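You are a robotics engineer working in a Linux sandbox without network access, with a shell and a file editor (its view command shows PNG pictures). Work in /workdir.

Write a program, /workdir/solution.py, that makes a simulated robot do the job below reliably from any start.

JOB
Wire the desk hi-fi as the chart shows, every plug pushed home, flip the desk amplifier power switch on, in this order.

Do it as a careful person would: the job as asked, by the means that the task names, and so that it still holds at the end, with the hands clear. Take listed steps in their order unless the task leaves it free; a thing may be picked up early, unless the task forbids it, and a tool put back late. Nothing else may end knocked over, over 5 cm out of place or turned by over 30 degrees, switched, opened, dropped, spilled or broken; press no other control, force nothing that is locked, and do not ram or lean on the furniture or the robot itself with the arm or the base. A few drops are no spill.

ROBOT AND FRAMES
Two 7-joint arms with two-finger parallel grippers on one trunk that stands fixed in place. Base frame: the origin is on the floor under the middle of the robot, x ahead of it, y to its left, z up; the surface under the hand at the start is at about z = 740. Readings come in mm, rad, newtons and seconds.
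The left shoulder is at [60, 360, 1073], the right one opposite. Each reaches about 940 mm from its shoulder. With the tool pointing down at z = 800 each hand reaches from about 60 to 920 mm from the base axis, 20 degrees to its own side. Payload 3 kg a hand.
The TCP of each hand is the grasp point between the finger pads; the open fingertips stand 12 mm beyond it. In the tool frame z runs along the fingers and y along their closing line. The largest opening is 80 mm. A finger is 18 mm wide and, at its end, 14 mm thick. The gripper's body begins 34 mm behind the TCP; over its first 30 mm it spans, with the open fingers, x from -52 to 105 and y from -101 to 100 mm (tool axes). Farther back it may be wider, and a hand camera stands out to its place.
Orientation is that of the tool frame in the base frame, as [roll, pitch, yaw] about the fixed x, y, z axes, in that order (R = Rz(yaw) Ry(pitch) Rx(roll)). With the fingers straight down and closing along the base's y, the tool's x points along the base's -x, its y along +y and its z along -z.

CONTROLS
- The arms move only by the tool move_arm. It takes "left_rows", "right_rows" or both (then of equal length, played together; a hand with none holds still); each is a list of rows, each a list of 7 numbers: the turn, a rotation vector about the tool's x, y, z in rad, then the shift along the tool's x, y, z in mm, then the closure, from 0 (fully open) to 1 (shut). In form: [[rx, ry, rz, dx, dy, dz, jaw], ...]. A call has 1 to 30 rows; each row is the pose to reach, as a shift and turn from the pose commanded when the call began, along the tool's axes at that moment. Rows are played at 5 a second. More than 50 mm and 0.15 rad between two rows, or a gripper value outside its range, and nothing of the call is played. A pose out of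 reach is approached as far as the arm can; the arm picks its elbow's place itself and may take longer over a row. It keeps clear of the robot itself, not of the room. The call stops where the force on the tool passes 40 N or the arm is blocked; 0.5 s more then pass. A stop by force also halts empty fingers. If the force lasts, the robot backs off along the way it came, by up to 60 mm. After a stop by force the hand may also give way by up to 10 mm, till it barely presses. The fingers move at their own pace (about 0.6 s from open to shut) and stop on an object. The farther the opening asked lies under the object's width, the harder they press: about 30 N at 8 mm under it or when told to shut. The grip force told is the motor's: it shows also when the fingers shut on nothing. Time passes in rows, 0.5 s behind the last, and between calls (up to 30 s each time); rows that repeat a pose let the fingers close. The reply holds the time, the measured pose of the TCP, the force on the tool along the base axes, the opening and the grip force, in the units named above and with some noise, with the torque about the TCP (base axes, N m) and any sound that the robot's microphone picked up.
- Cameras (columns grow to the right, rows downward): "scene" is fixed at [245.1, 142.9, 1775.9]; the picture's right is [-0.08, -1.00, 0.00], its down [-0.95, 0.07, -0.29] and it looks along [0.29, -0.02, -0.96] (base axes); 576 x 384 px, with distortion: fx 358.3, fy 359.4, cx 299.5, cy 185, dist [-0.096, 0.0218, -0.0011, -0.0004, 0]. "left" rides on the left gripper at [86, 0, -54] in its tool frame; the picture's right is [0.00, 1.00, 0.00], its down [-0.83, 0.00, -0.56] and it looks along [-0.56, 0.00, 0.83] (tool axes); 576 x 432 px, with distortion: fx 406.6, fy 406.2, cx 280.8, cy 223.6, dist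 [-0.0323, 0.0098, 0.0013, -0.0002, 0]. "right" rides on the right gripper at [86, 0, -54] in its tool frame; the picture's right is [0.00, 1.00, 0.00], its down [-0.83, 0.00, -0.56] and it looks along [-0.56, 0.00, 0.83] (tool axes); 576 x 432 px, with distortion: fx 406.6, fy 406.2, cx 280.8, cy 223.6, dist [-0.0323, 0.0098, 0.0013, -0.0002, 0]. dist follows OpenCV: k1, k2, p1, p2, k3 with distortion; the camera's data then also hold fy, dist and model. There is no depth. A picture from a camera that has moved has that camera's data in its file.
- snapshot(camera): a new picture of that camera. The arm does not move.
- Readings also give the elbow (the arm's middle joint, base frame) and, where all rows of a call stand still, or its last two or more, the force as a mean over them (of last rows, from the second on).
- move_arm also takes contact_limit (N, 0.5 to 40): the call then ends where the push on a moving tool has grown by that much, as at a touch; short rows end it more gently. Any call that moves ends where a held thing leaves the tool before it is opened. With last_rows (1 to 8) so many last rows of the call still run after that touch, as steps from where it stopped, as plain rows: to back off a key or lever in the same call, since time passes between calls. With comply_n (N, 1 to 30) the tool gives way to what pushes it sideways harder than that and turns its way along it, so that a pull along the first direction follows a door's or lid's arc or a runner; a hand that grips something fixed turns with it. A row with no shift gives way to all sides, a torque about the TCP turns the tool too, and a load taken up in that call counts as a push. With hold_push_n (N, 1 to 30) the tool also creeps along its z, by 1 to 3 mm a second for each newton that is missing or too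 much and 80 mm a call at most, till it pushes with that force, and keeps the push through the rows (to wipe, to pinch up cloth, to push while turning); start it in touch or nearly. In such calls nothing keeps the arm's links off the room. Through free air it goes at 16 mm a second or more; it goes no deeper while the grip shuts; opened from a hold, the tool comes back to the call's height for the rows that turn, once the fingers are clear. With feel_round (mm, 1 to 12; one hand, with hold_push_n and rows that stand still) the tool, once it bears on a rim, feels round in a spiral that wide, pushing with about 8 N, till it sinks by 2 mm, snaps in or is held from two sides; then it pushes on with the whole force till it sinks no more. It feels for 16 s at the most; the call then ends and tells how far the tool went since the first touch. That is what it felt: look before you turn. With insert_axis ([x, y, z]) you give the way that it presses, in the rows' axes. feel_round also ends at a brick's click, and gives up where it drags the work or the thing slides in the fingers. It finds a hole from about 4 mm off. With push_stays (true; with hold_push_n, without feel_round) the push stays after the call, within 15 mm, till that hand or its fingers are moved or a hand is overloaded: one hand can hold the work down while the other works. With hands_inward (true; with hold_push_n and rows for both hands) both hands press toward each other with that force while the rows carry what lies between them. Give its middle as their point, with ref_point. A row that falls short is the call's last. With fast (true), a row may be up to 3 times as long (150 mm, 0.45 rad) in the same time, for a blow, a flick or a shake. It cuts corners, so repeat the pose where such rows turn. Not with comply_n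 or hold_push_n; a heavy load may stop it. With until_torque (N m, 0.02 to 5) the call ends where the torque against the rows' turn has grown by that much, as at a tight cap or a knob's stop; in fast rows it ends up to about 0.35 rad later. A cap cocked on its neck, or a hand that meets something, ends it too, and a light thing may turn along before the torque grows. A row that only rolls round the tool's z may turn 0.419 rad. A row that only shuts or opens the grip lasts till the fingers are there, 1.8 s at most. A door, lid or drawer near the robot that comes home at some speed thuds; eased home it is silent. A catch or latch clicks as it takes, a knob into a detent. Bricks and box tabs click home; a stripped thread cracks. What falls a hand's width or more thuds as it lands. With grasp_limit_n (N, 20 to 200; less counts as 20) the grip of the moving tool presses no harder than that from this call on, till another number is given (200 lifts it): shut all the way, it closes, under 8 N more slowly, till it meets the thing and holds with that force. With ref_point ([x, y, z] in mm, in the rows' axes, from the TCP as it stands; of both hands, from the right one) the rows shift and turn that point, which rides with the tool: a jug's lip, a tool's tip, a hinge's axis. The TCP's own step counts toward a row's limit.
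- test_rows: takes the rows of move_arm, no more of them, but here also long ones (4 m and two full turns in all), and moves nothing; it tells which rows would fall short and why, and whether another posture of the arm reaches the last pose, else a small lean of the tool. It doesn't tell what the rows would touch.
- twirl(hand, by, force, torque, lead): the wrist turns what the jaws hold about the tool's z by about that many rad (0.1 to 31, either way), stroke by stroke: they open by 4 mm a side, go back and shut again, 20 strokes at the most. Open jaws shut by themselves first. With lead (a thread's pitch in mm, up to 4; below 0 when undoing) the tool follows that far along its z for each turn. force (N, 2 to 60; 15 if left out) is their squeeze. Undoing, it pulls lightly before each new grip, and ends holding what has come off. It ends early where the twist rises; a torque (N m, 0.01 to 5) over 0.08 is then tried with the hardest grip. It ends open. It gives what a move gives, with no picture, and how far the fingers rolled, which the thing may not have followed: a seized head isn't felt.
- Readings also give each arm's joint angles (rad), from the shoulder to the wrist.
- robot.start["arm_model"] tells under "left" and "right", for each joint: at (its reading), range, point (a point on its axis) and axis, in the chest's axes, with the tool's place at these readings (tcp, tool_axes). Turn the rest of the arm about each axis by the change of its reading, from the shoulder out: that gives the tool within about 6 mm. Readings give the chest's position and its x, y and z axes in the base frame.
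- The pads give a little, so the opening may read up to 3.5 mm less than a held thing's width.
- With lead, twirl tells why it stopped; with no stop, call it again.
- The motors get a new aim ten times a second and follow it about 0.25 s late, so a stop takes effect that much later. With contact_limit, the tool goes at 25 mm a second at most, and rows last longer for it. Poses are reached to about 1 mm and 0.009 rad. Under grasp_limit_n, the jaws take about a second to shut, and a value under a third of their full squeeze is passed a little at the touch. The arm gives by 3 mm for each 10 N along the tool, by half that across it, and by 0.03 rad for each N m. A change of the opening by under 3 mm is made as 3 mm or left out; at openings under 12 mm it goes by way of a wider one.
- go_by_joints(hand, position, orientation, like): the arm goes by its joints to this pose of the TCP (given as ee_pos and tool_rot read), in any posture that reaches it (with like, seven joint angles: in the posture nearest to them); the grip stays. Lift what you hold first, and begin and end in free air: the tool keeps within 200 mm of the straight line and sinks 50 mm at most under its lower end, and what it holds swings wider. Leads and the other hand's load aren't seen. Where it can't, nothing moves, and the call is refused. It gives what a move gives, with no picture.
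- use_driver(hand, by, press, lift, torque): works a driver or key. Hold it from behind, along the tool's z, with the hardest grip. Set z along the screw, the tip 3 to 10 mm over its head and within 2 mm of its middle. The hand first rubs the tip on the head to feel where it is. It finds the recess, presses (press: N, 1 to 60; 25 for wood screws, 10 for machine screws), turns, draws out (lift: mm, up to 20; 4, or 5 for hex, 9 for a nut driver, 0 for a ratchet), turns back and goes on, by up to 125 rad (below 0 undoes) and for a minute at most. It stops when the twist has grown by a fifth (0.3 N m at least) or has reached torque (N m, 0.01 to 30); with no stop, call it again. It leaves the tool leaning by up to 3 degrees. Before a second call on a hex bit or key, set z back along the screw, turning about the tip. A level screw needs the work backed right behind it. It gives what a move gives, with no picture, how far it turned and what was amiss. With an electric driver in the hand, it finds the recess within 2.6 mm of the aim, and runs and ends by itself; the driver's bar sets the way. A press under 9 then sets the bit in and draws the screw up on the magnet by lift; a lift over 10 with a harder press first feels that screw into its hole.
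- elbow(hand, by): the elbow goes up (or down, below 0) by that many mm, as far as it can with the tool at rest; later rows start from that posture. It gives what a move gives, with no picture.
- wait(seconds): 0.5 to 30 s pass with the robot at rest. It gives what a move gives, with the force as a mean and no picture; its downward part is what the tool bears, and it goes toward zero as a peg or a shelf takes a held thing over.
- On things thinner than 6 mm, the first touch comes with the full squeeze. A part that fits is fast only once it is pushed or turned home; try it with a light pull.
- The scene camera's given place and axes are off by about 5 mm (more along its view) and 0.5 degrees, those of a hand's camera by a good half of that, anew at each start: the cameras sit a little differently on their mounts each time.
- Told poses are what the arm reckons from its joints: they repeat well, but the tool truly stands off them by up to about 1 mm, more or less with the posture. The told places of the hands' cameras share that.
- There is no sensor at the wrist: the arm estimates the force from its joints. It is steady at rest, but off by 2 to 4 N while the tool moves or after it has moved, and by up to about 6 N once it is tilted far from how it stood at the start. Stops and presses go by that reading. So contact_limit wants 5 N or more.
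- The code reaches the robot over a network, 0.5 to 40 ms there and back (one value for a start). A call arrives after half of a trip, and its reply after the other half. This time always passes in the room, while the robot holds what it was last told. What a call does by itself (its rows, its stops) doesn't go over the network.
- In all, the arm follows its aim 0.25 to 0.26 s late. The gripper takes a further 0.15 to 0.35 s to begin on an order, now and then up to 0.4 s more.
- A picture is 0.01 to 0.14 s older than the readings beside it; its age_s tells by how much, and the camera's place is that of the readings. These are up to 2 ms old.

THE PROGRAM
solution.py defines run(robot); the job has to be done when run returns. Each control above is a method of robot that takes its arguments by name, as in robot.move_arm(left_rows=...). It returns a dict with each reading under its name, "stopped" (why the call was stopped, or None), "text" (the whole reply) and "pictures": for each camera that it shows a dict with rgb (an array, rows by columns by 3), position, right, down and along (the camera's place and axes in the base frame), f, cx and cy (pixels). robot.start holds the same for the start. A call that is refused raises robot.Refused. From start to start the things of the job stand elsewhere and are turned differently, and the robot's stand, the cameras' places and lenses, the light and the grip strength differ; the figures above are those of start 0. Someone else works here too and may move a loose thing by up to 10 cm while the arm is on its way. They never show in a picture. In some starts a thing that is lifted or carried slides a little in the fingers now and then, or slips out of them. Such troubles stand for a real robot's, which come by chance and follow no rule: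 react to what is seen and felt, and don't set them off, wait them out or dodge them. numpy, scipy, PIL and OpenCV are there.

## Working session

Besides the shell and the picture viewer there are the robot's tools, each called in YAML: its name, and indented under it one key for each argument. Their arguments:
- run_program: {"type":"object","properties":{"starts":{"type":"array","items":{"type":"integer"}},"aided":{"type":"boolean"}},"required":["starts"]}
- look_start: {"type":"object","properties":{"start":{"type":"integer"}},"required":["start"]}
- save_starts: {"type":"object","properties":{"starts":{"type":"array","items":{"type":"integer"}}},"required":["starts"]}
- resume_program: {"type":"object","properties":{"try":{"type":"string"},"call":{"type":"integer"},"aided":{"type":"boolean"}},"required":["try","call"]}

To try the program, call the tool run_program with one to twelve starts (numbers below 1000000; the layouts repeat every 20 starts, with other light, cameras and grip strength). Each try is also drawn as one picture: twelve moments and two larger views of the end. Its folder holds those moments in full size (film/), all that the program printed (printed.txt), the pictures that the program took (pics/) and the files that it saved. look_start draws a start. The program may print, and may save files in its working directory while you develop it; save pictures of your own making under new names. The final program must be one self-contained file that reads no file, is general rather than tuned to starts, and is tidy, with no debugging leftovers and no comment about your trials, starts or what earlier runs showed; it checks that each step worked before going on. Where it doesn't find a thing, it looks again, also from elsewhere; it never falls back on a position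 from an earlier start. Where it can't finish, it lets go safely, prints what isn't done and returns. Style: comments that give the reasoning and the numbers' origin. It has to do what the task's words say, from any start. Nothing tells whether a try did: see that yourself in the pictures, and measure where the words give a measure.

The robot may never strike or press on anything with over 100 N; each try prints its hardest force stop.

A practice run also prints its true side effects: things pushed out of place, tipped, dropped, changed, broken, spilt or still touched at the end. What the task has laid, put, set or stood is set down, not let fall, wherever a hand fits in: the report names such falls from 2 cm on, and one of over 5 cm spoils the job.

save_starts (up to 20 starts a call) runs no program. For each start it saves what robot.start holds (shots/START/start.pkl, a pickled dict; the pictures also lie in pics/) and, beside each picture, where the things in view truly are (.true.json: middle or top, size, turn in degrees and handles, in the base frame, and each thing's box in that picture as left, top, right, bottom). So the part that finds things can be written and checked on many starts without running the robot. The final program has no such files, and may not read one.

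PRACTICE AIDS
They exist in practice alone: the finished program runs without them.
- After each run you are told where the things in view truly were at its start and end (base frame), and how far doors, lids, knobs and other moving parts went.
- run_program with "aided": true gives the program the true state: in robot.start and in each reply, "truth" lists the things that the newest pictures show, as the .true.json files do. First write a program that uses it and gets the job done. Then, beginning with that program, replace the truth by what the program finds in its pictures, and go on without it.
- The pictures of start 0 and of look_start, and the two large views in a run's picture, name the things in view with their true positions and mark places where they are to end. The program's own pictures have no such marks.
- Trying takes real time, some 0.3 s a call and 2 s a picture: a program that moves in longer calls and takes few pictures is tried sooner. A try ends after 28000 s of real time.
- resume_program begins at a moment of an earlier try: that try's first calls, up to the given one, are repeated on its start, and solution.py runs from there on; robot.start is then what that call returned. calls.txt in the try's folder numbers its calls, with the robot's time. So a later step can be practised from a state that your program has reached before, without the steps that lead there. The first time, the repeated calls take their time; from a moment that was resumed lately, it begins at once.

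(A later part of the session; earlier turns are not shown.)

```bash
cd /workdir && ls && wc -l src/*.py dev/*.py && cat src/a_head.py src/b_see.py
```

```text
dev
pics
runs
shots
solution.py
src
start0
view
  154 src/a_head.py
  267 src/b_see.py
  133 src/c_plugs.py
  170 src/d_plan.py
  114 src/e_arm.py
  388 src/f_job.py
   43 dev/ba.py
   49 dev/base.py
    7 dev/build.py
   69 dev/cal.py
   29 dev/geo.py
   44 dev/lib.py
   14 dev/mont.py
    7 dev/rep.py
   38 dev/stats.py
   62 dev/wrap.py
 1588 total
"""Wire the desk hi-fi as its chart shows, then switch the amplifier on.

The chart joins each lead to the two sockets that bear its colour. For every socket the
robot finds a plug of that colour from above, measures the socket from the front, takes
the plug, measures how it sits in the fingers, feels it into the hole and looks whether
it is home. A plug that cannot be taken where it lies is first moved to a free spot.

Lengths are in mm, forces in N and angles in degrees unless said otherwise. The frame of
a plug has x along its pins, that of a box has x into its socket face; both have z up.
"""
import itertools
import re
from collections import namedtuple

import cv2
import numpy as np
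from scipy.optimize import least_squares
from scipy.spatial.transform import Rotation

# ---------------------------------------------------------------------------------------
# The hi-fi. Sizes are measured on the parts; where they stand is found anew in each run.
# ---------------------------------------------------------------------------------------

DESK = 740.0
LYING = DESK + 7.0              # axis of a lying plug: both kinds are 14 thick
SOCKET_HEIGHT = DESK + 36.3
FACE_FOOT = DESK + 8.0          # the boxes stand on a recessed plinth
BOX_DEPTH = 150.0

# Along a plug's axis, from its middle: the black strain relief runs from -reach to rear,
# the coloured body on to front, the brass on to reach. The box's face is at seat when the
# plug is home. The TCP goes at grip, the fingers leaning forward by tilt: so the hand
# stays clear of the box when the plug is home, and the hand camera clear of the desk.
Kind = namedtuple('Kind', 'width reach rear front seat pins grip tilt')
PHONO = Kind(14.0, 24.5, -14.5, 11.5, 15.5, (0.0,), -5.5, 22.0)
BANANA = Kind(32.0, 27.0, -17.0, 11.0, 11.0, (-9.5, 9.5), -18.0, 27.0)
KINDS = {'orange': PHONO, 'white': PHONO, 'red': PHONO, 'green': BANANA, 'blue': BANANA}

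# sockets: colour -> place to the left of the face's middle. tone: see View.
# extras: what stands on top, as (x from, x to, y from, y to, height over the desk).
BoxType = namedtuple('BoxType', 'width height tone sockets extras')
BOX_TYPES = {
    'amplifier': BoxType(260, 70, (0.63, -0.1, -1.27),
                         {'white': 105.0, 'red': 63.0, 'blue': -5.0, 'green': -80.0},
                         [(55, 150, -50, 50, 142), (55, 150, -130, 130, 112)]),
    'converter': BoxType(140, 66, (-0.02, 0.07, -0.1),
                         {'orange': 42.5, 'white': -3.5, 'red': -46.0}, [(50, 110, -30, 30, 120)]),
    'player': BoxType(150, 69, (-0.03, 0.1, -0.83), {'orange': -35.0}, []),
    'left speaker': BoxType(110, 190, (0.03, -0.06, -1.45), {'blue': 0.0}, []),
    'right speaker': BoxType(110, 190, (0.03, -0.06, -1.45), {'green': 0.0}, []),
}

# The chart. Each lead's first socket is the one from which its other plug, trailing along,
# comes to lie in the open. Blue is last, since once plugged in it runs past all the others.
CHART = {
    'orange': ('converter', 'player'),
    'white': ('converter', 'amplifier'),
    'red': ('amplifier', 'converter'),
    'green': ('amplifier', 'right speaker'),
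    'blue': ('left speaker', 'amplifier'),
}

# The power switch is a lever on the amplifier's top: its pivot in that box's frame, its
# length, and how far it leans from upright (towards the face when off, away when on).
SWITCH_PIVOT = np.array([27.0, -85.0, DESK + 70 - SOCKET_HEIGHT])
SWITCH_LENGTH = 15.0
SWITCH_LEAN = 18.0

UP = np.array([0.0, 0.0, 1.0])


class Pose:
    """A frame, given by its origin and the matrix whose columns are its axes."""

    def __init__(self, origin, axes=np.eye(3)):
        self.origin = np.array(origin, float)
        self.axes = axes

    def __call__(self, points):
        return np.asarray(points, float) @ self.axes.T + self.origin

    def __matmul__(self, inner):
        return Pose(self(inner.origin), self.axes @ inner.axes)

    def inverse(self):
        return Pose(-self.origin @ self.axes, self.axes.T)

    def shifted(self, by):
        return Pose(self.origin + by, self.axes)

    @property
    def heading(self):
        """Read off the y axis, which stays level in plugs, boxes and tools alike."""
        return float(np.degrees(np.arctan2(-self.axes[0, 1], self.axes[1, 1])))


def turn(heading, pitch=0.0):
    """Axes of a thing that points along heading, its nose lowered by pitch."""
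    return Rotation.from_euler('ZY', [heading, pitch], degrees=True).as_matrix()


def ahead(heading):
    return turn(heading)[:, 0]


def tool_pose(origin, heading, tilt):
    """Fingers down, leaning along heading by tilt, with the camera behind them."""
    return Pose(origin, turn(heading, -tilt) @ np.diag([-1.0, 1.0, -1.0]))


def wrap(angle):
    return (angle + 180.0) % 360.0 - 180.0


def grid(*axes):
    """All combinations of the given values, one to a row."""
    return np.stack(np.meshgrid(*axes, indexing='ij'), -1).reshape(-1, len(axes)).astype(float)


def circle(radius, count):
    angles = np.linspace(0, 2 * np.pi, count, endpoint=False)
    return radius * np.c_[np.cos(angles), np.sin(angles)]


def ramp(values, start, end):
    """0 at start, 1 at end."""
    return np.clip((values - start) / (end - start), 0.0, 1.0)


class Box:
    """A box of the hi-fi; its pose has the origin mid-face at the height of the sockets."""

    def __init__(self, name, pose):
        self.name, self.pose, self.type = name, pose, BOX_TYPES[name]
        self.filled = {}        # colour -> pose of the plug that is home there

    def socket(self, colour):
        return self.pose @ Pose([0, self.type.sockets[colour], 0])

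    def seat(self, colour):
        """The pose of a plug that is home."""
        return self.socket(colour) @ Pose([-KINDS[colour].seat, 0, 0])

    def blocks(self, plugs=True):
        """The room it takes up, as (x from, x to, y from, y to, height over the desk)."""
        half = self.type.width / 2
        blocks = [(0, BOX_DEPTH, -half, half, self.type.height), *self.type.extras]
        for colour in self.filled if plugs else ():
            kind, y = KINDS[colour], self.type.sockets[colour]
            blocks.append((-kind.seat - kind.reach, 0, y - kind.width / 2, y + kind.width / 2,
                           SOCKET_HEIGHT + 7 - DESK))
        return np.array(blocks, float)


# ---------------------------------------------------------------------------------------
# Seeing
# ---------------------------------------------------------------------------------------

def to_pixels(picture, points):
    """Points in the camera's frame -> column and row, by OpenCV's lens model."""
    depth = np.maximum(points[..., 2], 1.0)
    x, y = points[..., 0] / depth, points[..., 1] / depth
    k1, k2, p1, p2, k3 = picture.get('dist', np.zeros(5))
    r2 = np.minimum(x * x + y * y, 2.0)
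    gain = 1 + r2 * (k1 + r2 * (k2 + r2 * k3))
    u = x * gain + 2 * p1 * x * y + p2 * (r2 + 2 * x * x)
    v = y * gain + p1 * (r2 + 2 * y * y) + 2 * p2 * x * y
    return np.stack([picture['f'] * u + picture['cx'],
                     picture.get('fy', picture['f']) * v + picture['cy']], -1)


def sample(image, pixels):
    """The image at fractional pixels; NaN outside it."""
    flat = pixels.reshape(-1, 2).astype(np.float32)
    rows = np.resize(flat, (-(-len(flat) // 1024), 1024, 2))    # remap limits each side
    values = cv2.remap(image, rows, None, cv2.INTER_LINEAR, borderValue=[np.nan] * 4)
    channels = image.shape[2:]
    return values.reshape(-1, *channels)[:len(flat)].reshape(*pixels.shape[:-1], *channels)


def search(score, spans, steps):
    """The best parameters within +-spans, and their score: a full grid, then finer ones."""
    steps = np.array(steps, float)
    trials = grid(*[np.arange(-span, span + step / 2, step) for span, step in zip(spans, steps)])
    for _ in range(5):
        scores = score(trials)
        best = trials[scores.argmax()]
        steps = steps / 2
        trials = best + grid(*[(0, -1, 1)] * len(steps)) * steps
    return best, float(scores.max())


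def finger_points(opening, side):
    """Corners of one finger in the tool frame: 14 thick at the pad, 26 from 20 behind the TCP."""
    return np.array([(x, side * (opening / 2 + y), z) for x in (-8.75, 8.75)
                     for z, thickness in ((12.2, 14), (-5, 15), (-20, 26), (-34, 26))
                     for y in (0, thickness)])


def pad_edges(opening):
    """Points on the outline of the black finger pads, their tangents, and the pads' middles."""
    # Straight pieces of one pad's outline, y counted from its gripping face; point counts.
    pieces = [((6.3, 1.5, 11.71), (6.3, 8.0, 11.71), 8), ((8.75, 9.38, 8.5), (8.75, 9.43, -4.5), 8),
              ((7.0, 8.03, -5.7), (-6.0, 8.08, -5.7), 8), ((-9.32, 0.26, 5.5), (-9.32, 0.26, 9.0), 3),
              ((-5.5, 0.26, 12.56), (-3.0, 0.26, 12.56), 3)]
    points = np.vstack([np.linspace(a, b, n) for a, b, n in pieces]) + [0, opening / 2, 0]
    tangents = np.vstack([np.tile(np.subtract(b, a), (n, 1)) for a, b, n in pieces])
    middles = np.tile([0, opening / 2 + 4, 3], (len(points), 1))
    return [np.vstack([part, part * [1, -1, 1]]) for part in (points, tangents, middles)]


def image_normals(project, points, tangents):
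    along = project(points + 0.01 * tangents) - project(points)
    return along[..., ::-1] * [1, -1] / np.linalg.norm(along, axis=-1, keepdims=True)


def calibrate_mount(picture, told, opening):
    """The camera's true pose in the tool frame, from the pads against the desk; else None.

    The told mount is off by some 3 mm and 0.25 degrees, too much for a 4.5 mm hole.
    """
    def mount(error):
        return Pose(told.origin + error[:3], Rotation.from_rotvec(error[3:]).as_matrix() @ told.axes)

    def project(points, error=np.zeros(6)):
        return to_pixels(picture, mount(error).inverse()(points))

    def contrast(pixels, reach):
        return np.nan_to_num(sample(grey, pixels + reach * normals) - sample(grey, pixels - reach * normals))

    grey = cv2.GaussianBlur(picture['rgb'].mean(2, dtype=np.float32), (0, 0), 0.8)
    points, tangents, middles = pad_edges(opening)
    normals = image_normals(project, points, tangents)
    normals *= np.sign(((project(points) - project(middles)) * normals).sum(1))[:, None]
    shift, _ = search(lambda shifts: np.clip(contrast(project(points - shifts[:, None]), 2), -30, 30).sum(1),
                      (10, 10, 10), (0.7, 0.7, 0.7))
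    error, spread = np.r_[shift, 0, 0, 0], np.array([3, 3, 3, 0.003, 0.003, 0.003])
    for reach in (4, 2, 2):
        # The edge lies at the middle of the brightness step along each normal.
        offsets = np.arange(-reach, reach + 0.05, 0.1)[:, None]
        steps = contrast(project(points, error) + offsets[..., None] * normals, 1)
        peak = offsets[steps.argmax(0), 0]
        weights = np.clip(steps - 0.6 * steps.max(0), 0, None) * (abs(offsets - peak) < 2.5) + 1e-9
        edges = project(points, error) + ((weights * offsets).sum(0) / weights.sum(0))[:, None] * normals
        good = (steps.max(0) > 6) & (abs(peak) < reach - 0.05) & (edges[:, 1] < len(grey) - 5)
        fit = least_squares(
            lambda e: np.r_[((project(points, e) - edges) * normals).sum(1)[good] / 0.3, e / spread],
            error, loss='soft_l1', x_scale=spread)
        error = fit.x
    # Good edges fit to 0.15 px; 30 points are both pads' two longest pieces.
    return mount(error) if (abs(fit.fun[:-6]) < 1.5).sum() >= 30 else None


class View:
    """A hand camera's picture, with the fingers blanked out (NaN).

    tone holds log(red/green), log(blue/green) and log brightness, each less that of the
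    cream desk, which takes out the light's and the camera's colour cast.
    """

    def __init__(self, picture, tool, mount, opening):
        self.picture, self.tool, self.camera = picture, tool, tool @ mount
        self.rgb = cv2.GaussianBlur(picture['rgb'].astype(np.float32), (0, 0), 0.8)
        log = np.log(self.rgb + 4)
        tone = np.dstack([log[..., 0] - log[..., 1], log[..., 2] - log[..., 1], log.mean(2)])
        near_half = tone[:len(tone) // 2:2, ::2].reshape(-1, 3)
        cream = np.hypot(near_half[:, 0] - 0.12, near_half[:, 1] + 0.25) < 0.15
        self.tone = tone - np.median(near_half[cream] if cream.any() else near_half, 0)
        fingers = np.zeros(log.shape[:2], np.uint8)
        for side in (-1, 1):
            corners = self.project(tool(finger_points(opening + 1, side)))
            cv2.fillConvexPoly(fingers, cv2.convexHull(corners.round().astype(np.int32)), 1)
        self.rgb[fingers > 0] = self.tone[fingers > 0] = np.nan

    def project(self, points):
        return to_pixels(self.picture, self.camera.inverse()(points))

    def tone_at(self, points):
        return sample(self.tone, self.project(points))

    def cast(self, points, height):
        """Where the lines of sight through points reach that height."""
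        rays = np.asarray(points) - self.camera.origin
        return self.camera.origin + rays * ((height - self.camera.origin[2]) / rays[..., 2:])

    def edge_score(self, points, normals, groups):
        """How well outlines (trials x points x 3) lie on colour steps.

        Steps are averaged within each group before taking their size, so that grain cancels,
        and the root keeps one strong edge from outvoting several faint ones.
        """
        pixels = self.project(points)
        steps = np.nan_to_num(sample(self.rgb, pixels + 1.2 * normals) - sample(self.rgb, pixels - 1.2 * normals))
        members = (groups == np.unique(groups)[:, None]).astype(np.float32)
        sizes = members.sum(1)
        means = np.linalg.norm((members / sizes[:, None]) @ steps, axis=-1)
        return np.sqrt(means + 1) @ sizes


def likeness(tone, colour):
    """0..1: how much tones look like that material.

    The bounds lie about half way between the materials' tones: red (1.1, 0), orange
    (0.55, -0.6), brass (0.17, -0.55), green (-0.7, -0.3), blue (-0.4, 0.7), white
    (-0.04, 0.11, brighter than the desk by 0.2), black (darker than the desk by 1.3).
    """
    red, blue, light = np.moveaxis(np.nan_to_num(tone), -1, 0)
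    if colour == 'red':
        return ramp(red, 0.4, 0.7) * ramp(blue, -0.38, -0.22)
    if colour == 'orange':
        return ramp(red, 0.25, 0.4) * ramp(blue, -0.18, -0.33) * ramp(red, 0.95, 0.8)
    if colour == 'brass':
        return ramp(blue, -0.12, -0.3) * ramp(red, 0.45, 0.3) * ramp(red, -0.1, 0.0)
    if colour == 'green':
        return ramp(red, -0.2, -0.4) * ramp(blue, 0.1, -0.05)
    if colour == 'blue':
        return ramp(blue, 0.25, 0.45)
    if colour == 'white':
        return ramp(blue, 0.03, 0.07) * ramp(light, -0.08, 0.08) * ramp(red, -0.25, -0.15)
    return ramp(light, -0.6, -1.0) * ramp(abs(red), 0.55, 0.3)


SOCKET_MISFIT = 0.55       # a true socket stays under this; bare faces and loose plugs are above


def socket_pattern(box_type, colour):
    """A socket's patches as (points in its frame, tone), tones as on the shaded face.

    A phono socket is a coloured ring, 18 across, round a brass one of 10. A speaker socket
    is a coloured field of 42 x 22 with a black (left) and a red disc of 13.
    """
    paint = {'orange': (0.48, -0.75, -0.68), 'red': (0.9, -0.23, -0.93), 'white': (-0.02, 0.05, 0.05),
             'blue': (-0.37, 0.64, -0.75), 'green': (-0.65, -0.42, -1.0)}[colour]
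    if KINDS[colour] is PHONO:
        patches = [(circle(6.8, 6)[:3], paint), (circle(6.8, 6)[3:], paint),
                   (circle(3.0, 4), (0.18, -0.3, -0.4)), ([(14, 0), (-14, 0), (0, -14)], box_type.tone)]
    else:
        patches = [([(18.5, 7), (18.5, -7), (0, 7)], paint), ([(-18.5, 7), (-18.5, -7), (0, -7)], paint),
                   (circle(4.3, 4) - [9.5, 0], (0.75, 0.04, -0.9)), (circle(4.3, 4) + [9.5, 0], (-0.07, 0.08, -1.33)),
                   ([(27, 0), (-27, 0), (12, -16), (-12, -16)], box_type.tone)]
    return [(np.insert(np.array(points, float), 0, 0, axis=1), np.array(tone)) for points, tone in patches]


def socket_misfit(view, box_type, colour, places, axes=np.eye(3)):
    """0..1 for each place: how unlike that socket it looks (NaN if out of sight)."""
    misfits = []
    for points, tone in socket_pattern(box_type, colour):
        seen = view.tone_at(places[:, None] + points @ axes.T).mean(1)
        # Blur and gloss wash a hue out by up to a third; shade moves the brightness by 0.5.
        spread = np.r_[0.16 + 0.35 * abs(tone[:2]), 0.5]
        misfits.append(1 - np.exp(-0.5 * (((seen - tone) / spread) ** 2).sum(1)))
    return np.mean(misfits, 0)


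def find_box(views, name, colours, others):
    """A box's pose to about 5 mm, by these sockets of it in views from afar; else None."""
    box_type = BOX_TYPES[name]
    xs, ys = np.arange(480, 900, 2), np.arange(-640, 760, 2)        # as far as the hands reach
    places = grid(xs, ys, [SOCKET_HEIGHT])
    taken = np.zeros(len(ys), bool)
    for other in others:
        taken |= abs(ys - other.pose.origin[1]) < other.type.width / 2 + 40
    maps = {}
    for colour in colours:
        misfit = np.fmin.reduce([socket_misfit(view, box_type, colour, places) for view in views])
        maps[colour] = np.nan_to_num(misfit, nan=1.0).reshape(len(xs), len(ys))
    least, pose = SOCKET_MISFIT, None
    for heading in range(-12, 13, 2) if len(colours) > 1 else [0]:
        cells = {colour: ahead(heading + 90)[:2] * box_type.sockets[colour] / 2 for colour in colours}
        misfit = np.mean([np.roll(maps[colour], -cells[colour].round().astype(int), (0, 1)) for colour in colours], 0)
        misfit[:, taken] = 1.0
        i, j = np.unravel_index(misfit.argmin(), misfit.shape)
        if misfit[i, j] < least:
            least, pose = misfit[i, j], Pose([xs[i], ys[j], SOCKET_HEIGHT], turn(heading))
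    return pose


def socket_outline(colour):
    """Points, tangents and edge groups of a socket's rings, in its frame."""
    rings = [(0, 2.25), (0, 5), (0, 8.5)] if KINDS[colour] is PHONO else \
        [(y, radius) for y in BANANA.pins for radius in (3.2, 6.5)]
    unit = circle(1, 20)
    points = np.vstack([unit * radius + [y, 0] for y, radius in rings])
    tangents = np.tile(unit[:, ::-1] * [-1, 1], (len(rings), 1))
    return np.insert(points, 0, 0, 1), np.insert(tangents, 0, 0, 1), np.arange(len(points)) // len(unit)


def measure_socket(view, box, colour):
    """The box's pose as fitted to one empty socket and the face's foot; None if not there."""
    def with_heading(socket):
        """Turn the socket's frame along the shadow's edge, seen some 4 before the face's foot."""
        half = box.type.width / 2 - 8
        ys = np.arange(-half, half, 2.5) - box.type.sockets[colour]
        points, left = socket(grid([-4], ys, [FACE_FOOT - SOCKET_HEIGHT])), socket.axes[:, 1]
        normals = image_normals(view.project, points, left)

        def score(trials):
            inward = trials[:, :1] - np.tan(np.radians(trials[:, 1:])) * ys
            return view.edge_score(points + inward[..., None] * socket.axes[:, 0], normals, np.arange(len(ys)) // 10)

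        (_, angle), _ = search(score, (6, 14), (0.5, 0.5))
        return Pose(socket.origin, turn(socket.heading + angle))

    def with_place(socket, span):
        points, tangents, groups = socket_outline(colour)
        points, tangents = socket(points), tangents @ socket.axes.T
        normals = image_normals(view.project, points, tangents)
        shift, _ = search(lambda trials: view.edge_score(points + np.insert(trials, 2, 0, 1)[:, None], normals, groups),
                          (span, span), (0.5, 0.5))
        return socket.shifted(np.r_[shift, 0])

    socket = box.socket(colour)
    places = socket.origin + grid(np.arange(-16, 17), np.arange(-16, 17), [0])
    misfit = np.nan_to_num(socket_misfit(view, box.type, colour, places, socket.axes), nan=1.0)
    if misfit.min() > SOCKET_MISFIT:
        return None
    socket = with_place(Pose(places[misfit.argmin()], socket.axes), 3.5)
    socket = with_place(with_heading(socket), 1.0)
    return socket @ Pose([0, -box.type.sockets[colour], 0])
```

```bash
cd /workdir && cat src/c_plugs.py src/d_plan.py src/e_arm.py
```

```text
def plug_parts(kind):
    """A plug's convex parts as corner points: strain relief, body, then the brass."""
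    def turned(*profile, y=0.0):
        return np.vstack([np.insert(circle(radius, 16) + [y, 0], 0, x, 1) for x, radius in profile])

    relief = turned((-kind.reach, 3.0), (kind.rear, 4.5))
    if kind is PHONO:
        body = turned((kind.rear, 5.8), (kind.rear + 1.5, 7), (kind.front - 1, 7), (kind.front, 6.2))
        return [relief, body, turned((kind.front, 5.5), (kind.seat, 5.5)), turned((kind.seat, 1.6), (kind.reach, 1.6))]
    corners = grid((kind.rear + 1.5, kind.front - 1.5), (-14.5, 14.5), (-5.5, 5.5))      # rounded by 1.5
    body = (corners[:, None] + 1.5 * np.vstack([np.eye(3), -np.eye(3)])).reshape(-1, 3)
    return [relief, body, *[turned((kind.front, 2), (kind.reach, 2), y=y) for y in kind.pins]]


def plug_outline(view, kind, pose):
    """The outlines of a plug's parts that show in the view: points in its frame, normals, groups."""
    parts = plug_parts(kind)
    eye = pose.inverse()(view.camera.origin)
    points, normals, groups, nearer = [], [], [], []
    for index in sorted(range(len(parts)), key=lambda i: np.linalg.norm(parts[i].mean(0) - eye)):
        pixels = view.project(pose(parts[index])).astype(np.float32)
        hull = cv2.convexHull(pixels, returnPoints=False)[:, 0]
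        for a, b in zip(hull, np.roll(hull, -1)):
            du, dv = pixels[b] - pixels[a]
            length = np.hypot(du, dv)
            count = int(np.ceil(length / 3))
            for share in (np.arange(count) + 0.5) / max(count, 1):
                pixel = (pixels[a] + share * (pixels[b] - pixels[a])).tolist()
                if all(cv2.pointPolygonTest(other, pixel, True) < -1 for other in nearer):
                    points.append(parts[index][a] + share * (parts[index][b] - parts[index][a]))
                    normals.append((dv / length, -du / length))
                    groups.append(8 * index + round(np.arctan2(dv, du) * 4 / np.pi) % 8)
        nearer.append(pixels[hull])
    return np.array(points), np.array(normals), np.array(groups)


def fit_plug(view, colour, pose, spans, steps, doubts=np.inf):
    """The plug's pose near the given one, by its outlines; None if no such plug shows there.

    spans and steps are for x, y, z, heading and pitch in the plug's frame. A change by one
    of its doubts must pay for itself with 1 % more score.
    """
    kind = KINDS[colour]
    free = np.flatnonzero(spans)

    def changes(trials):
        full = np.zeros((len(trials), 5))
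        full[:, free] = trials
        return full

    def score(trials):
        change = changes(trials)
        turns = Rotation.from_euler('ZY', change[:, 3:], degrees=True).as_matrix()
        placed = pose(points @ turns.transpose(0, 2, 1) + change[:, None, :3])
        return view.edge_score(placed, normals, groups) / (1 + 0.01 * ((change / doubts) ** 2).sum(1))

    points, normals, groups = plug_outline(view, kind, pose)
    change = changes(search(score, np.array(spans)[free], np.array(steps)[free])[0][None])[0]
    pose = pose @ Pose(change[:3], turn(*change[3:]))
    return pose if plug_shows(view, colour, pose) else None


def plug_shows(view, colour, pose):
    """Whether the body's top has the lead's colour and the strain relief is much darker."""
    kind = KINDS[colour]
    across = np.linspace(-1, 1, 5) * (kind.width / 2 - 3.5)
    body = view.tone_at(pose(grid(np.linspace(kind.rear + 3, kind.front - 3, 5), across, [5.5])))
    relief = view.tone_at(pose(grid((kind.rear - 5, kind.rear - 3), (-1.5, 0, 1.5), [3.0])))
    if np.isnan(body[:, 0]).mean() > 0.5 or np.isnan(relief[:, 0]).mean() > 0.5:
        return False
    body, relief = np.nanmedian(body, 0), np.nanmedian(relief, 0)
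    if colour == 'white':       # in the hand's shade it is no brighter than the desk, only still neutral
        return bool(np.hypot(body[0], body[1] - 0.05) < 0.2 and body[2] - relief[2] > 0.7)
    return bool(likeness(body, colour) > 0.4 and likeness(relief, 'black') > 0.4)


class DeskMap:
    """What a view from above shows in front of the boxes, on a 1 mm grid."""

    SHAPE = (360, 520)      # a little more than the camera sees from the look-down pose

    def __init__(self, view, boxes):
        self.view, self.boxes = view, boxes
        self.corner = np.round(view.camera.origin[:2] - (170, 260))
        self.cells = grid(*map(np.arange, self.SHAPE)).reshape(*self.SHAPE, 2) + self.corner
        points = np.insert(self.cells, 2, LYING, axis=2)
        tone = view.tone_at(points)
        for box in boxes.values():
            inside = box.pose.inverse()(points)
            tone[(inside[..., 0] > -1) & (abs(inside[..., 1]) < box.type.width / 2 + 30)] = np.nan
        self.unseen = np.isnan(tone[..., 0])
        tone = np.nan_to_num(tone)
        # Brightness counts against the desk near by, since the arms throw wide soft shadows.
        light = np.clip(tone[..., 2] * 64 + 160, 0, 255).astype(np.uint8)
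        tone[..., 2] -= np.where(self.unseen, 0, (cv2.medianBlur(light, 61) - 160.0) / 64)
        self.looks = {name: likeness(tone, name) for name in (*KINDS, 'brass', 'black')}
        self.leads = {}
        for colour in KINDS:
            _, labels, stats, _ = cv2.connectedComponentsWithStats((self.looks[colour] > 0.5).astype(np.uint8))
            self.leads[colour] = (labels > 0) & (stats[labels, cv2.CC_STAT_AREA] >= 20)    # less is grain

    def read(self, layer, points):
        index = np.clip(np.round(points[..., :2] - self.corner).astype(int), 0, np.subtract(self.SHAPE, 1))
        return layer[index[..., 0], index[..., 1]]

    def plugs(self, colour):
        """Poses of the loose plugs of one colour."""
        kind, own = KINDS[colour], self.looks[colour]
        half, along = kind.width / 2, np.linspace(kind.rear + 2.5, kind.front - 2.5, 6)
        template = [(0.4, own, grid(along, np.linspace(2 - half, half - 2, 5))),
                    (-0.4, own, grid(along, (-half - 3.5, half + 3.5))),
                    (0.3, self.looks['black'], grid(np.linspace(2 - kind.reach, kind.rear - 2.5, 4), (-1.5, 0, 1.5))),
                    (0.15, self.looks['brass'], grid(np.linspace(kind.front + 3, kind.reach - 3, 5), kind.pins)),
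                    (0.15, own, grid(-kind.reach - np.arange(3, 9, 2), [0]))]
        # A cord, 4.5 thick, fills under half of a square of 11.
        places = self.cells[::2, ::2][cv2.blur(own, (11, 11))[::2, ::2] > 0.5][:8000]
        headings = np.arange(-180, 180, 5)
        scores = np.array([sum(weight * self.read(layer, places[:, None] + points @ turn(heading)[:2, :2].T).mean(1)
                               for weight, layer, points in template) for heading in headings])
        seated = [self.view.cast(box.filled[colour].origin, LYING)[:2]
                  for box in self.boxes.values() if colour in box.filled]
        for place in seated:
            scores[:, np.linalg.norm(places - place, axis=1) < 9] = 0
        found = []
        # A plug in full sight scores about 0.9, one with a cord across it 0.7.
        while scores.size and scores.max() > 0.5 and len(found) + len(seated) < 2:
            i, j = np.unravel_index(scores.argmax(), scores.shape)
            scores[:, np.linalg.norm(places - places[j], axis=1) < kind.width] = 0
            rough = Pose([*places[j], LYING], turn(headings[i]))
            found.append(fit_plug(self.view, colour, rough, (3, 2, 0, 8, 0), (0.7, 0.7, 1, 2, 1)) or rough)
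        return found


# ---------------------------------------------------------------------------------------
# Planning
# ---------------------------------------------------------------------------------------

HOVER = DESK + 60.0         # TCP height at which fingers and a held plug pass over all cords
LOW_TIPS = 0.8              # fingertips this far over the desk hold a plug well below its axis
HIGH_TIPS = 5.3             # ... and this far over it they pass over a lying cord (4.5 to 5 thick)

# The hand without its fingers, in the tool frame.
HAND_HULL = np.vstack([
    *[grid((-x, x), np.linspace(-100, 100, 21), [z]) for x, z in ((16.4, -34), (23, -60), (31, -90))],  # body
    grid([-52], (-16, 0, 16), (-45.5, -65, -85)),                                   # case on its front
    *[grid([x], (-22, 0, 22), [z]) for x, z in ((78, -63), (98, -49), (112, -69))],     # camera
    *[np.insert(circle(50, 16), 2, z, 1) for z in (-107, -140, -180)]])             # wrist

# firm: the plug will sit straight and deep enough in the fingers to be pushed home.
Grasp = namedtuple('Grasp', 'cost tool opening firm')


def hand_points(opening, load=()):
    return np.vstack([HAND_HULL, finger_points(opening, 1), finger_points(opening, -1), *load])


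def clearance(boxes, points):
    """Least distance of points (... x n x 3) from the boxes and the plugs in them."""
    least = np.full(points.shape[:-2], np.inf)
    for box in boxes.values():
        x, y, _ = np.moveaxis(box.pose.inverse()(points), -1, 0)
        for x0, x1, y0, y1, height in box.blocks():
            outside = np.maximum.reduce([x0 - x, x - x1, y0 - y, y - y1, points[..., 2] - DESK - height])
            least = np.minimum(least, outside.min(-1))
    return least


def between(a, b, shares):
    """Poses along the straight way from a to b."""
    turning = Rotation.from_matrix(a.axes.T @ b.axes).as_rotvec()
    return [Pose(a.origin + share * (b.origin - a.origin), a.axes @ Rotation.from_rotvec(share * turning).as_matrix())
            for share in shares]


def distances(a, b):
    """Shift in mm and turn in rad between two poses."""
    return np.linalg.norm(b.origin - a.origin), Rotation.from_matrix(a.axes.T @ b.axes).magnitude()


def route(boxes, start, goal, points):
    """Poses that take the points (tool frame) to the goal: straight, else round by the front."""
    def room(poses):
        return clearance(boxes, np.array([pose(points) for pose in poses])).min()

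    def detour(back_first, back_last, rise):
        height = max(start.origin[2], goal.origin[2]) + rise
        first, last = start.shifted([-back_first, 0, 0]), goal.shifted([-back_last, 0, 0])
        return [first, first.shifted(UP * (height - first.origin[2])),
                last.shifted(UP * (height - last.origin[2])), last, goal]

    def ways():
        yield [goal]
        backs = (0, 25, 60, 120)
        for choice in sorted(itertools.product(backs, backs, (0, 40, 150)), key=sum):
            yield detour(*choice)

    wanted = min(10.0, room([start]), room([goal])) - 0.5       # 10 covers the arm's lag in bends
    best, best_room = None, -np.inf
    for way in ways():
        legs = [(a, b, distances(a, b)) for a, b in zip([start] + way, way)]
        way_room = min(room(between(a, b, np.linspace(0, 1, 2 + int(shift / 8 + turning / 0.08))))
                       for a, b, (shift, turning) in legs)
        if way_room > best_room:
            best, best_room = [b for _, b, (shift, turning) in legs if shift > 0.01 or turning > 1e-4], way_room
        if best_room >= wanted:
            break
    return best


def gripping_pose(plug, along, tilt, skew=0.0, tips=LOW_TIPS):
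    """The tool about a lying plug, its lowest fingertip corner `tips` over the desk."""
    x, y, _ = plug([along, 0, 0])
    drop = 12.3 * np.cos(np.radians(tilt)) + 8.75 * abs(np.sin(np.radians(tilt)))
    return tool_pose([x, y, DESK + tips + drop], plug.heading + skew, tilt)


def plug_footprint(kind):
    """Points 1 apart that fill a plug as seen from above."""
    points = grid(np.arange(-kind.reach, kind.reach + 0.1), np.arange(-kind.width / 2, kind.width / 2 + 0.1), [0])
    x, y, _ = points.T
    on_pin = np.any([abs(y - pin) <= 2 for pin in kind.pins], 0)
    return points[np.where(x < kind.rear, abs(y) <= 4, (x <= kind.seat) | on_pin)]


class Clutter:
    """How much room the other things on the desk leave round one plug."""

    def __init__(self, desk, colour, plug):
        self.desk = desk
        own = np.zeros(desk.SHAPE, np.uint8)
        index = np.clip(np.round(plug(plug_footprint(KINDS[colour]))[:, :2] - desk.corner).astype(int),
                        0, np.subtract(desk.SHAPE, 1))
        own[index[:, 0], index[:, 1]] = 1
        wide = cv2.dilate(own, np.ones((9, 9))) > 0     # a plug 14 high, seen aslant, looks larger
        brass = cv2.morphologyEx((desk.looks['brass'] > 0.6).astype(np.uint8), cv2.MORPH_OPEN, np.ones((2, 2))) > 0
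        others = np.any([lead for name, lead in desk.leads.items() if name != colour], 0)
        # Blurred edges of a plug take on other colours, but only in slivers.
        others &= ~wide | (cv2.morphologyEx(others.astype(np.uint8), cv2.MORPH_OPEN, np.ones((3, 3))) > 0)
        things = others | ((desk.leads[colour] | brass) & ~wide)
        bodies = cv2.morphologyEx(things.astype(np.uint8), cv2.MORPH_OPEN, np.ones((9, 9))) > 0
        self.covered = others & (cv2.erode(own, np.ones((3, 3))) > 0)
        self.to_things = self.distance(things)
        self.to_tall_things = self.distance(bodies | (brass & ~wide) | self.covered)
        self.to_other_leads = self.distance(others | desk.unseen)

    @staticmethod
    def distance(mask):
        return cv2.distanceTransform((~mask).astype(np.uint8), cv2.DIST_L2, 5)

    def room(self, layer, tool, opening):
        """Free distance round the fingertips and the strip that they sweep in closing."""
        half = opening / 2 + 14.5
        tips = grid(np.linspace(-8.75, 8.75, 7), np.linspace(-half, half, int(half / 1.5)), [12.2])
        return float(self.desk.read(layer, tool(tips)).min())


def plan_grasps(desk, colour, plug, seat):
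    """Ways to take a lying plug, best first."""
    kind, clutter = KINDS[colour], Clutter(desk, colour, plug)
    footprint = plug(plug_footprint(kind))
    # Tilted fingers touch some 4 ahead of the TCP, so -8 centres them on a plug's body.
    alongs = (-5.5, -2.5, -9.0, -12.0) if kind is PHONO else (-9.0, -12.0, -15.0, -18.0, -20.0)
    grasps = []
    for along, skew, (tilt, tips) in itertools.product(
            alongs, (0, -10, 10, -20, 20, -32, 32, -45, 45),
            ((kind.tilt, LOW_TIPS), (5.0, HIGH_TIPS), (kind.tilt, HIGH_TIPS))):
        tool = gripping_pose(plug, along, tilt, skew, tips)
        # Centre the jaws on the part of the plug that lies between the pads.
        local = Pose(tool([0, 0, 8]), turn(tool.heading)).inverse()(footprint)
        across = local[abs(local[:, 0]) < 13, 1]
        tool = tool.shifted(tool.axes[:, 1] * (across.max() + across.min()) / 2)
        seated = seat @ Pose(plug.origin, turn(plug.heading)).inverse() @ gripping_pose(plug, along, tilt)
        firm = (tips == LOW_TIPS and abs(skew) <= (20 if kind is PHONO else 10)
                and clearance(desk.boxes, seated(hand_points(kind.width))) > 2.5)
        for gap, gap_cost in ((8.0, 0), (5.0, 3), (3.0, 8)):
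            opening = np.ptp(across) + 2 * gap
            room = clutter.room(clutter.to_things if tips == LOW_TIPS else clutter.to_tall_things, tool, opening)
            if room < 2:
                continue
            room = min(room, clearance(desk.boxes, tool(hand_points(opening))) - 1)
            if room < 2:
                continue
            cost = (gap_cost + 0.4 * abs(skew) + 0.7 * abs(along - alongs[0]) + 25 * np.exp(-room / 4)
                    + (0 if firm else 50) + (0 if tips == LOW_TIPS else 10 + tilt / 2))
            grasps.append(Grasp(cost, tool, opening, firm))
    return sorted(grasps, key=lambda grasp: grasp.cost)


def free_spot(desk, colour, plug, seat):
    """Where to lay a plug so that it can be taken firmly: before its socket, clear of other leads."""
    kind, clutter = KINDS[colour], Clutter(desk, colour, plug)
    # Within 130 of the face even the shortest cord is slack with its other end plugged in.
    spots = [Pose([*seat([-x, y, 0])[:2], LYING], seat.axes)
             for x, y in grid(np.arange(55, 120, 8), np.arange(-96, 97, 8))]

    def cost(spot):
        room = min(clutter.room(clutter.to_other_leads, gripping_pose(spot, kind.grip, kind.tilt), kind.width + 10),
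                   desk.read(clutter.to_other_leads, spot(plug_footprint(kind))).min())
        return 200 * np.exp(-room / 8) + abs(seat.inverse()(spot.origin)[1]) + 0.3 * distances(spot, plug)[0]

    return min(spots, key=cost)


# ---------------------------------------------------------------------------------------
# Moving
# ---------------------------------------------------------------------------------------

class Setback(Exception):
    """A step did not work; the hand is got clear, and the job goes on with a new look."""


class Arm:
    """One arm with its gripper and camera."""

    def __init__(self, robot, side):
        self.robot, self.side, self.reading = robot, side, robot.start
        self.sign = 1 if side == 'left' else -1
        self.asked = self.opening
        self.told_mount = self.pose.inverse() @ self.camera_pose(robot.start['pictures'][side])
        self.mount = self.told_mount
        self.load = ()          # points of the held plug in the tool frame

    @property
    def pose(self):
        return Pose(self.reading[self.side + '_ee_pos'],
                    Rotation.from_euler('xyz', self.reading[self.side + '_tool_rot']).as_matrix())

    @property
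    def opening(self):
        return float(self.reading[self.side + '_opening'])

    @property
    def force(self):
        return np.array(self.reading[self.side + '_ft_force'], float)

    @staticmethod
    def camera_pose(picture):
        return Pose(picture['position'], np.array([picture['right'], picture['down'], picture['along']], float).T)

    def rows(self, start, poses):
        steps = [start.inverse() @ pose for pose in poses]
        closure = float(np.clip(1 - self.asked / 80, 0, 1))
        return [[*Rotation.from_matrix(step.axes).as_rotvec().tolist(), *step.origin.tolist(), closure]
                for step in steps]

    def play(self, rows, **options):
        self.reading = self.robot.move_arm(**{self.side + '_rows': rows}, **options)
        return self.reading['stopped']

    def move(self, *poses, step=45.0, touch=None):
        """Go through the poses, easing into each, at `step` mm a row at most.

        With touch (N) the move ends at a contact and tells so; other stops are setbacks.
        """
        start = last = self.pose
        path = []
        for pose in poses:
            shift, turning = distances(last, pose)
            shares = np.linspace(0, 1, 2 + int(1.5 * max(shift / step, turning / 0.14)))[1:]
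            path += between(last, pose, shares if touch else shares * shares * (3 - 2 * shares))
            last = pose
        path += [last] * (not touch)       # a picture may be 0.14 s old, so end at rest
        while path:
            part, path = path[:30], path[30:]
            stopped = self.play(self.rows(start, part), **({'contact_limit': touch} if touch else {}))
            if stopped and touch and 'force' in stopped:
                return True
            if stopped:
                raise Setback(stopped)
            start = part[-1]
        shift, turning = distances(self.pose, last)
        if shift > 12 or turning > 0.1:
            raise Setback(f'the {self.side} hand fell short of its aim')
        return False

    def travel(self, boxes, goal, opening=None):
        """Go to a pose by a way that keeps the hand and its load off the boxes."""
        self.asked = self.asked if opening is None else opening
        points = np.vstack([hand_points(self.opening, self.load), hand_points(max(self.asked, self.opening))])
        self.move(*route(boxes, self.pose, goal, points), step=25.0 if len(self.load) else 45.0)

    def reaches(self, *poses):
        text = self.robot.test_rows(**{self.side + '_rows': self.rows(self.pose, poses)})['text']
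        return text.startswith('every row is in reach')

    def grip(self, opening):
        """Work the jaws alone; the rows outlast their delay (0.75 s) and their travel."""
        self.asked = opening
        if self.play(self.rows(self.pose, [self.pose] * 4)):
            raise Setback(self.reading['stopped'])

    def lower(self, goal):
        """Go down to a pose, the last 18 mm by feel; tells how far above it the hand ended.

        Jaws that move while they bear on a cord wedge it under a fingertip, so after any
        touch the hand rises till it bears on nothing.
        """
        if self.pose.origin[2] > goal.origin[2] + 19:
            self.move(goal.shifted(18 * UP), step=20.0)
        free = self.force[2]
        touched = self.move(goal, step=5.0, touch=6.0)
        for _ in range(5):
            push = self.force[2] - free
            if not touched and push < 3.5:
                break
            self.move(self.pose.shifted(UP * (0.8 + 0.3 * max(push, 0))))      # the arm gives 0.3 mm per N
            touched = False
        return self.pose.origin[2] - goal.origin[2]

    def picture(self):
        return self.robot.snapshot(camera=self.side)['pictures'][self.side]

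    def view(self):
        picture = self.picture()
        return View(picture, self.camera_pose(picture) @ self.told_mount.inverse(), self.mount, self.opening)
```

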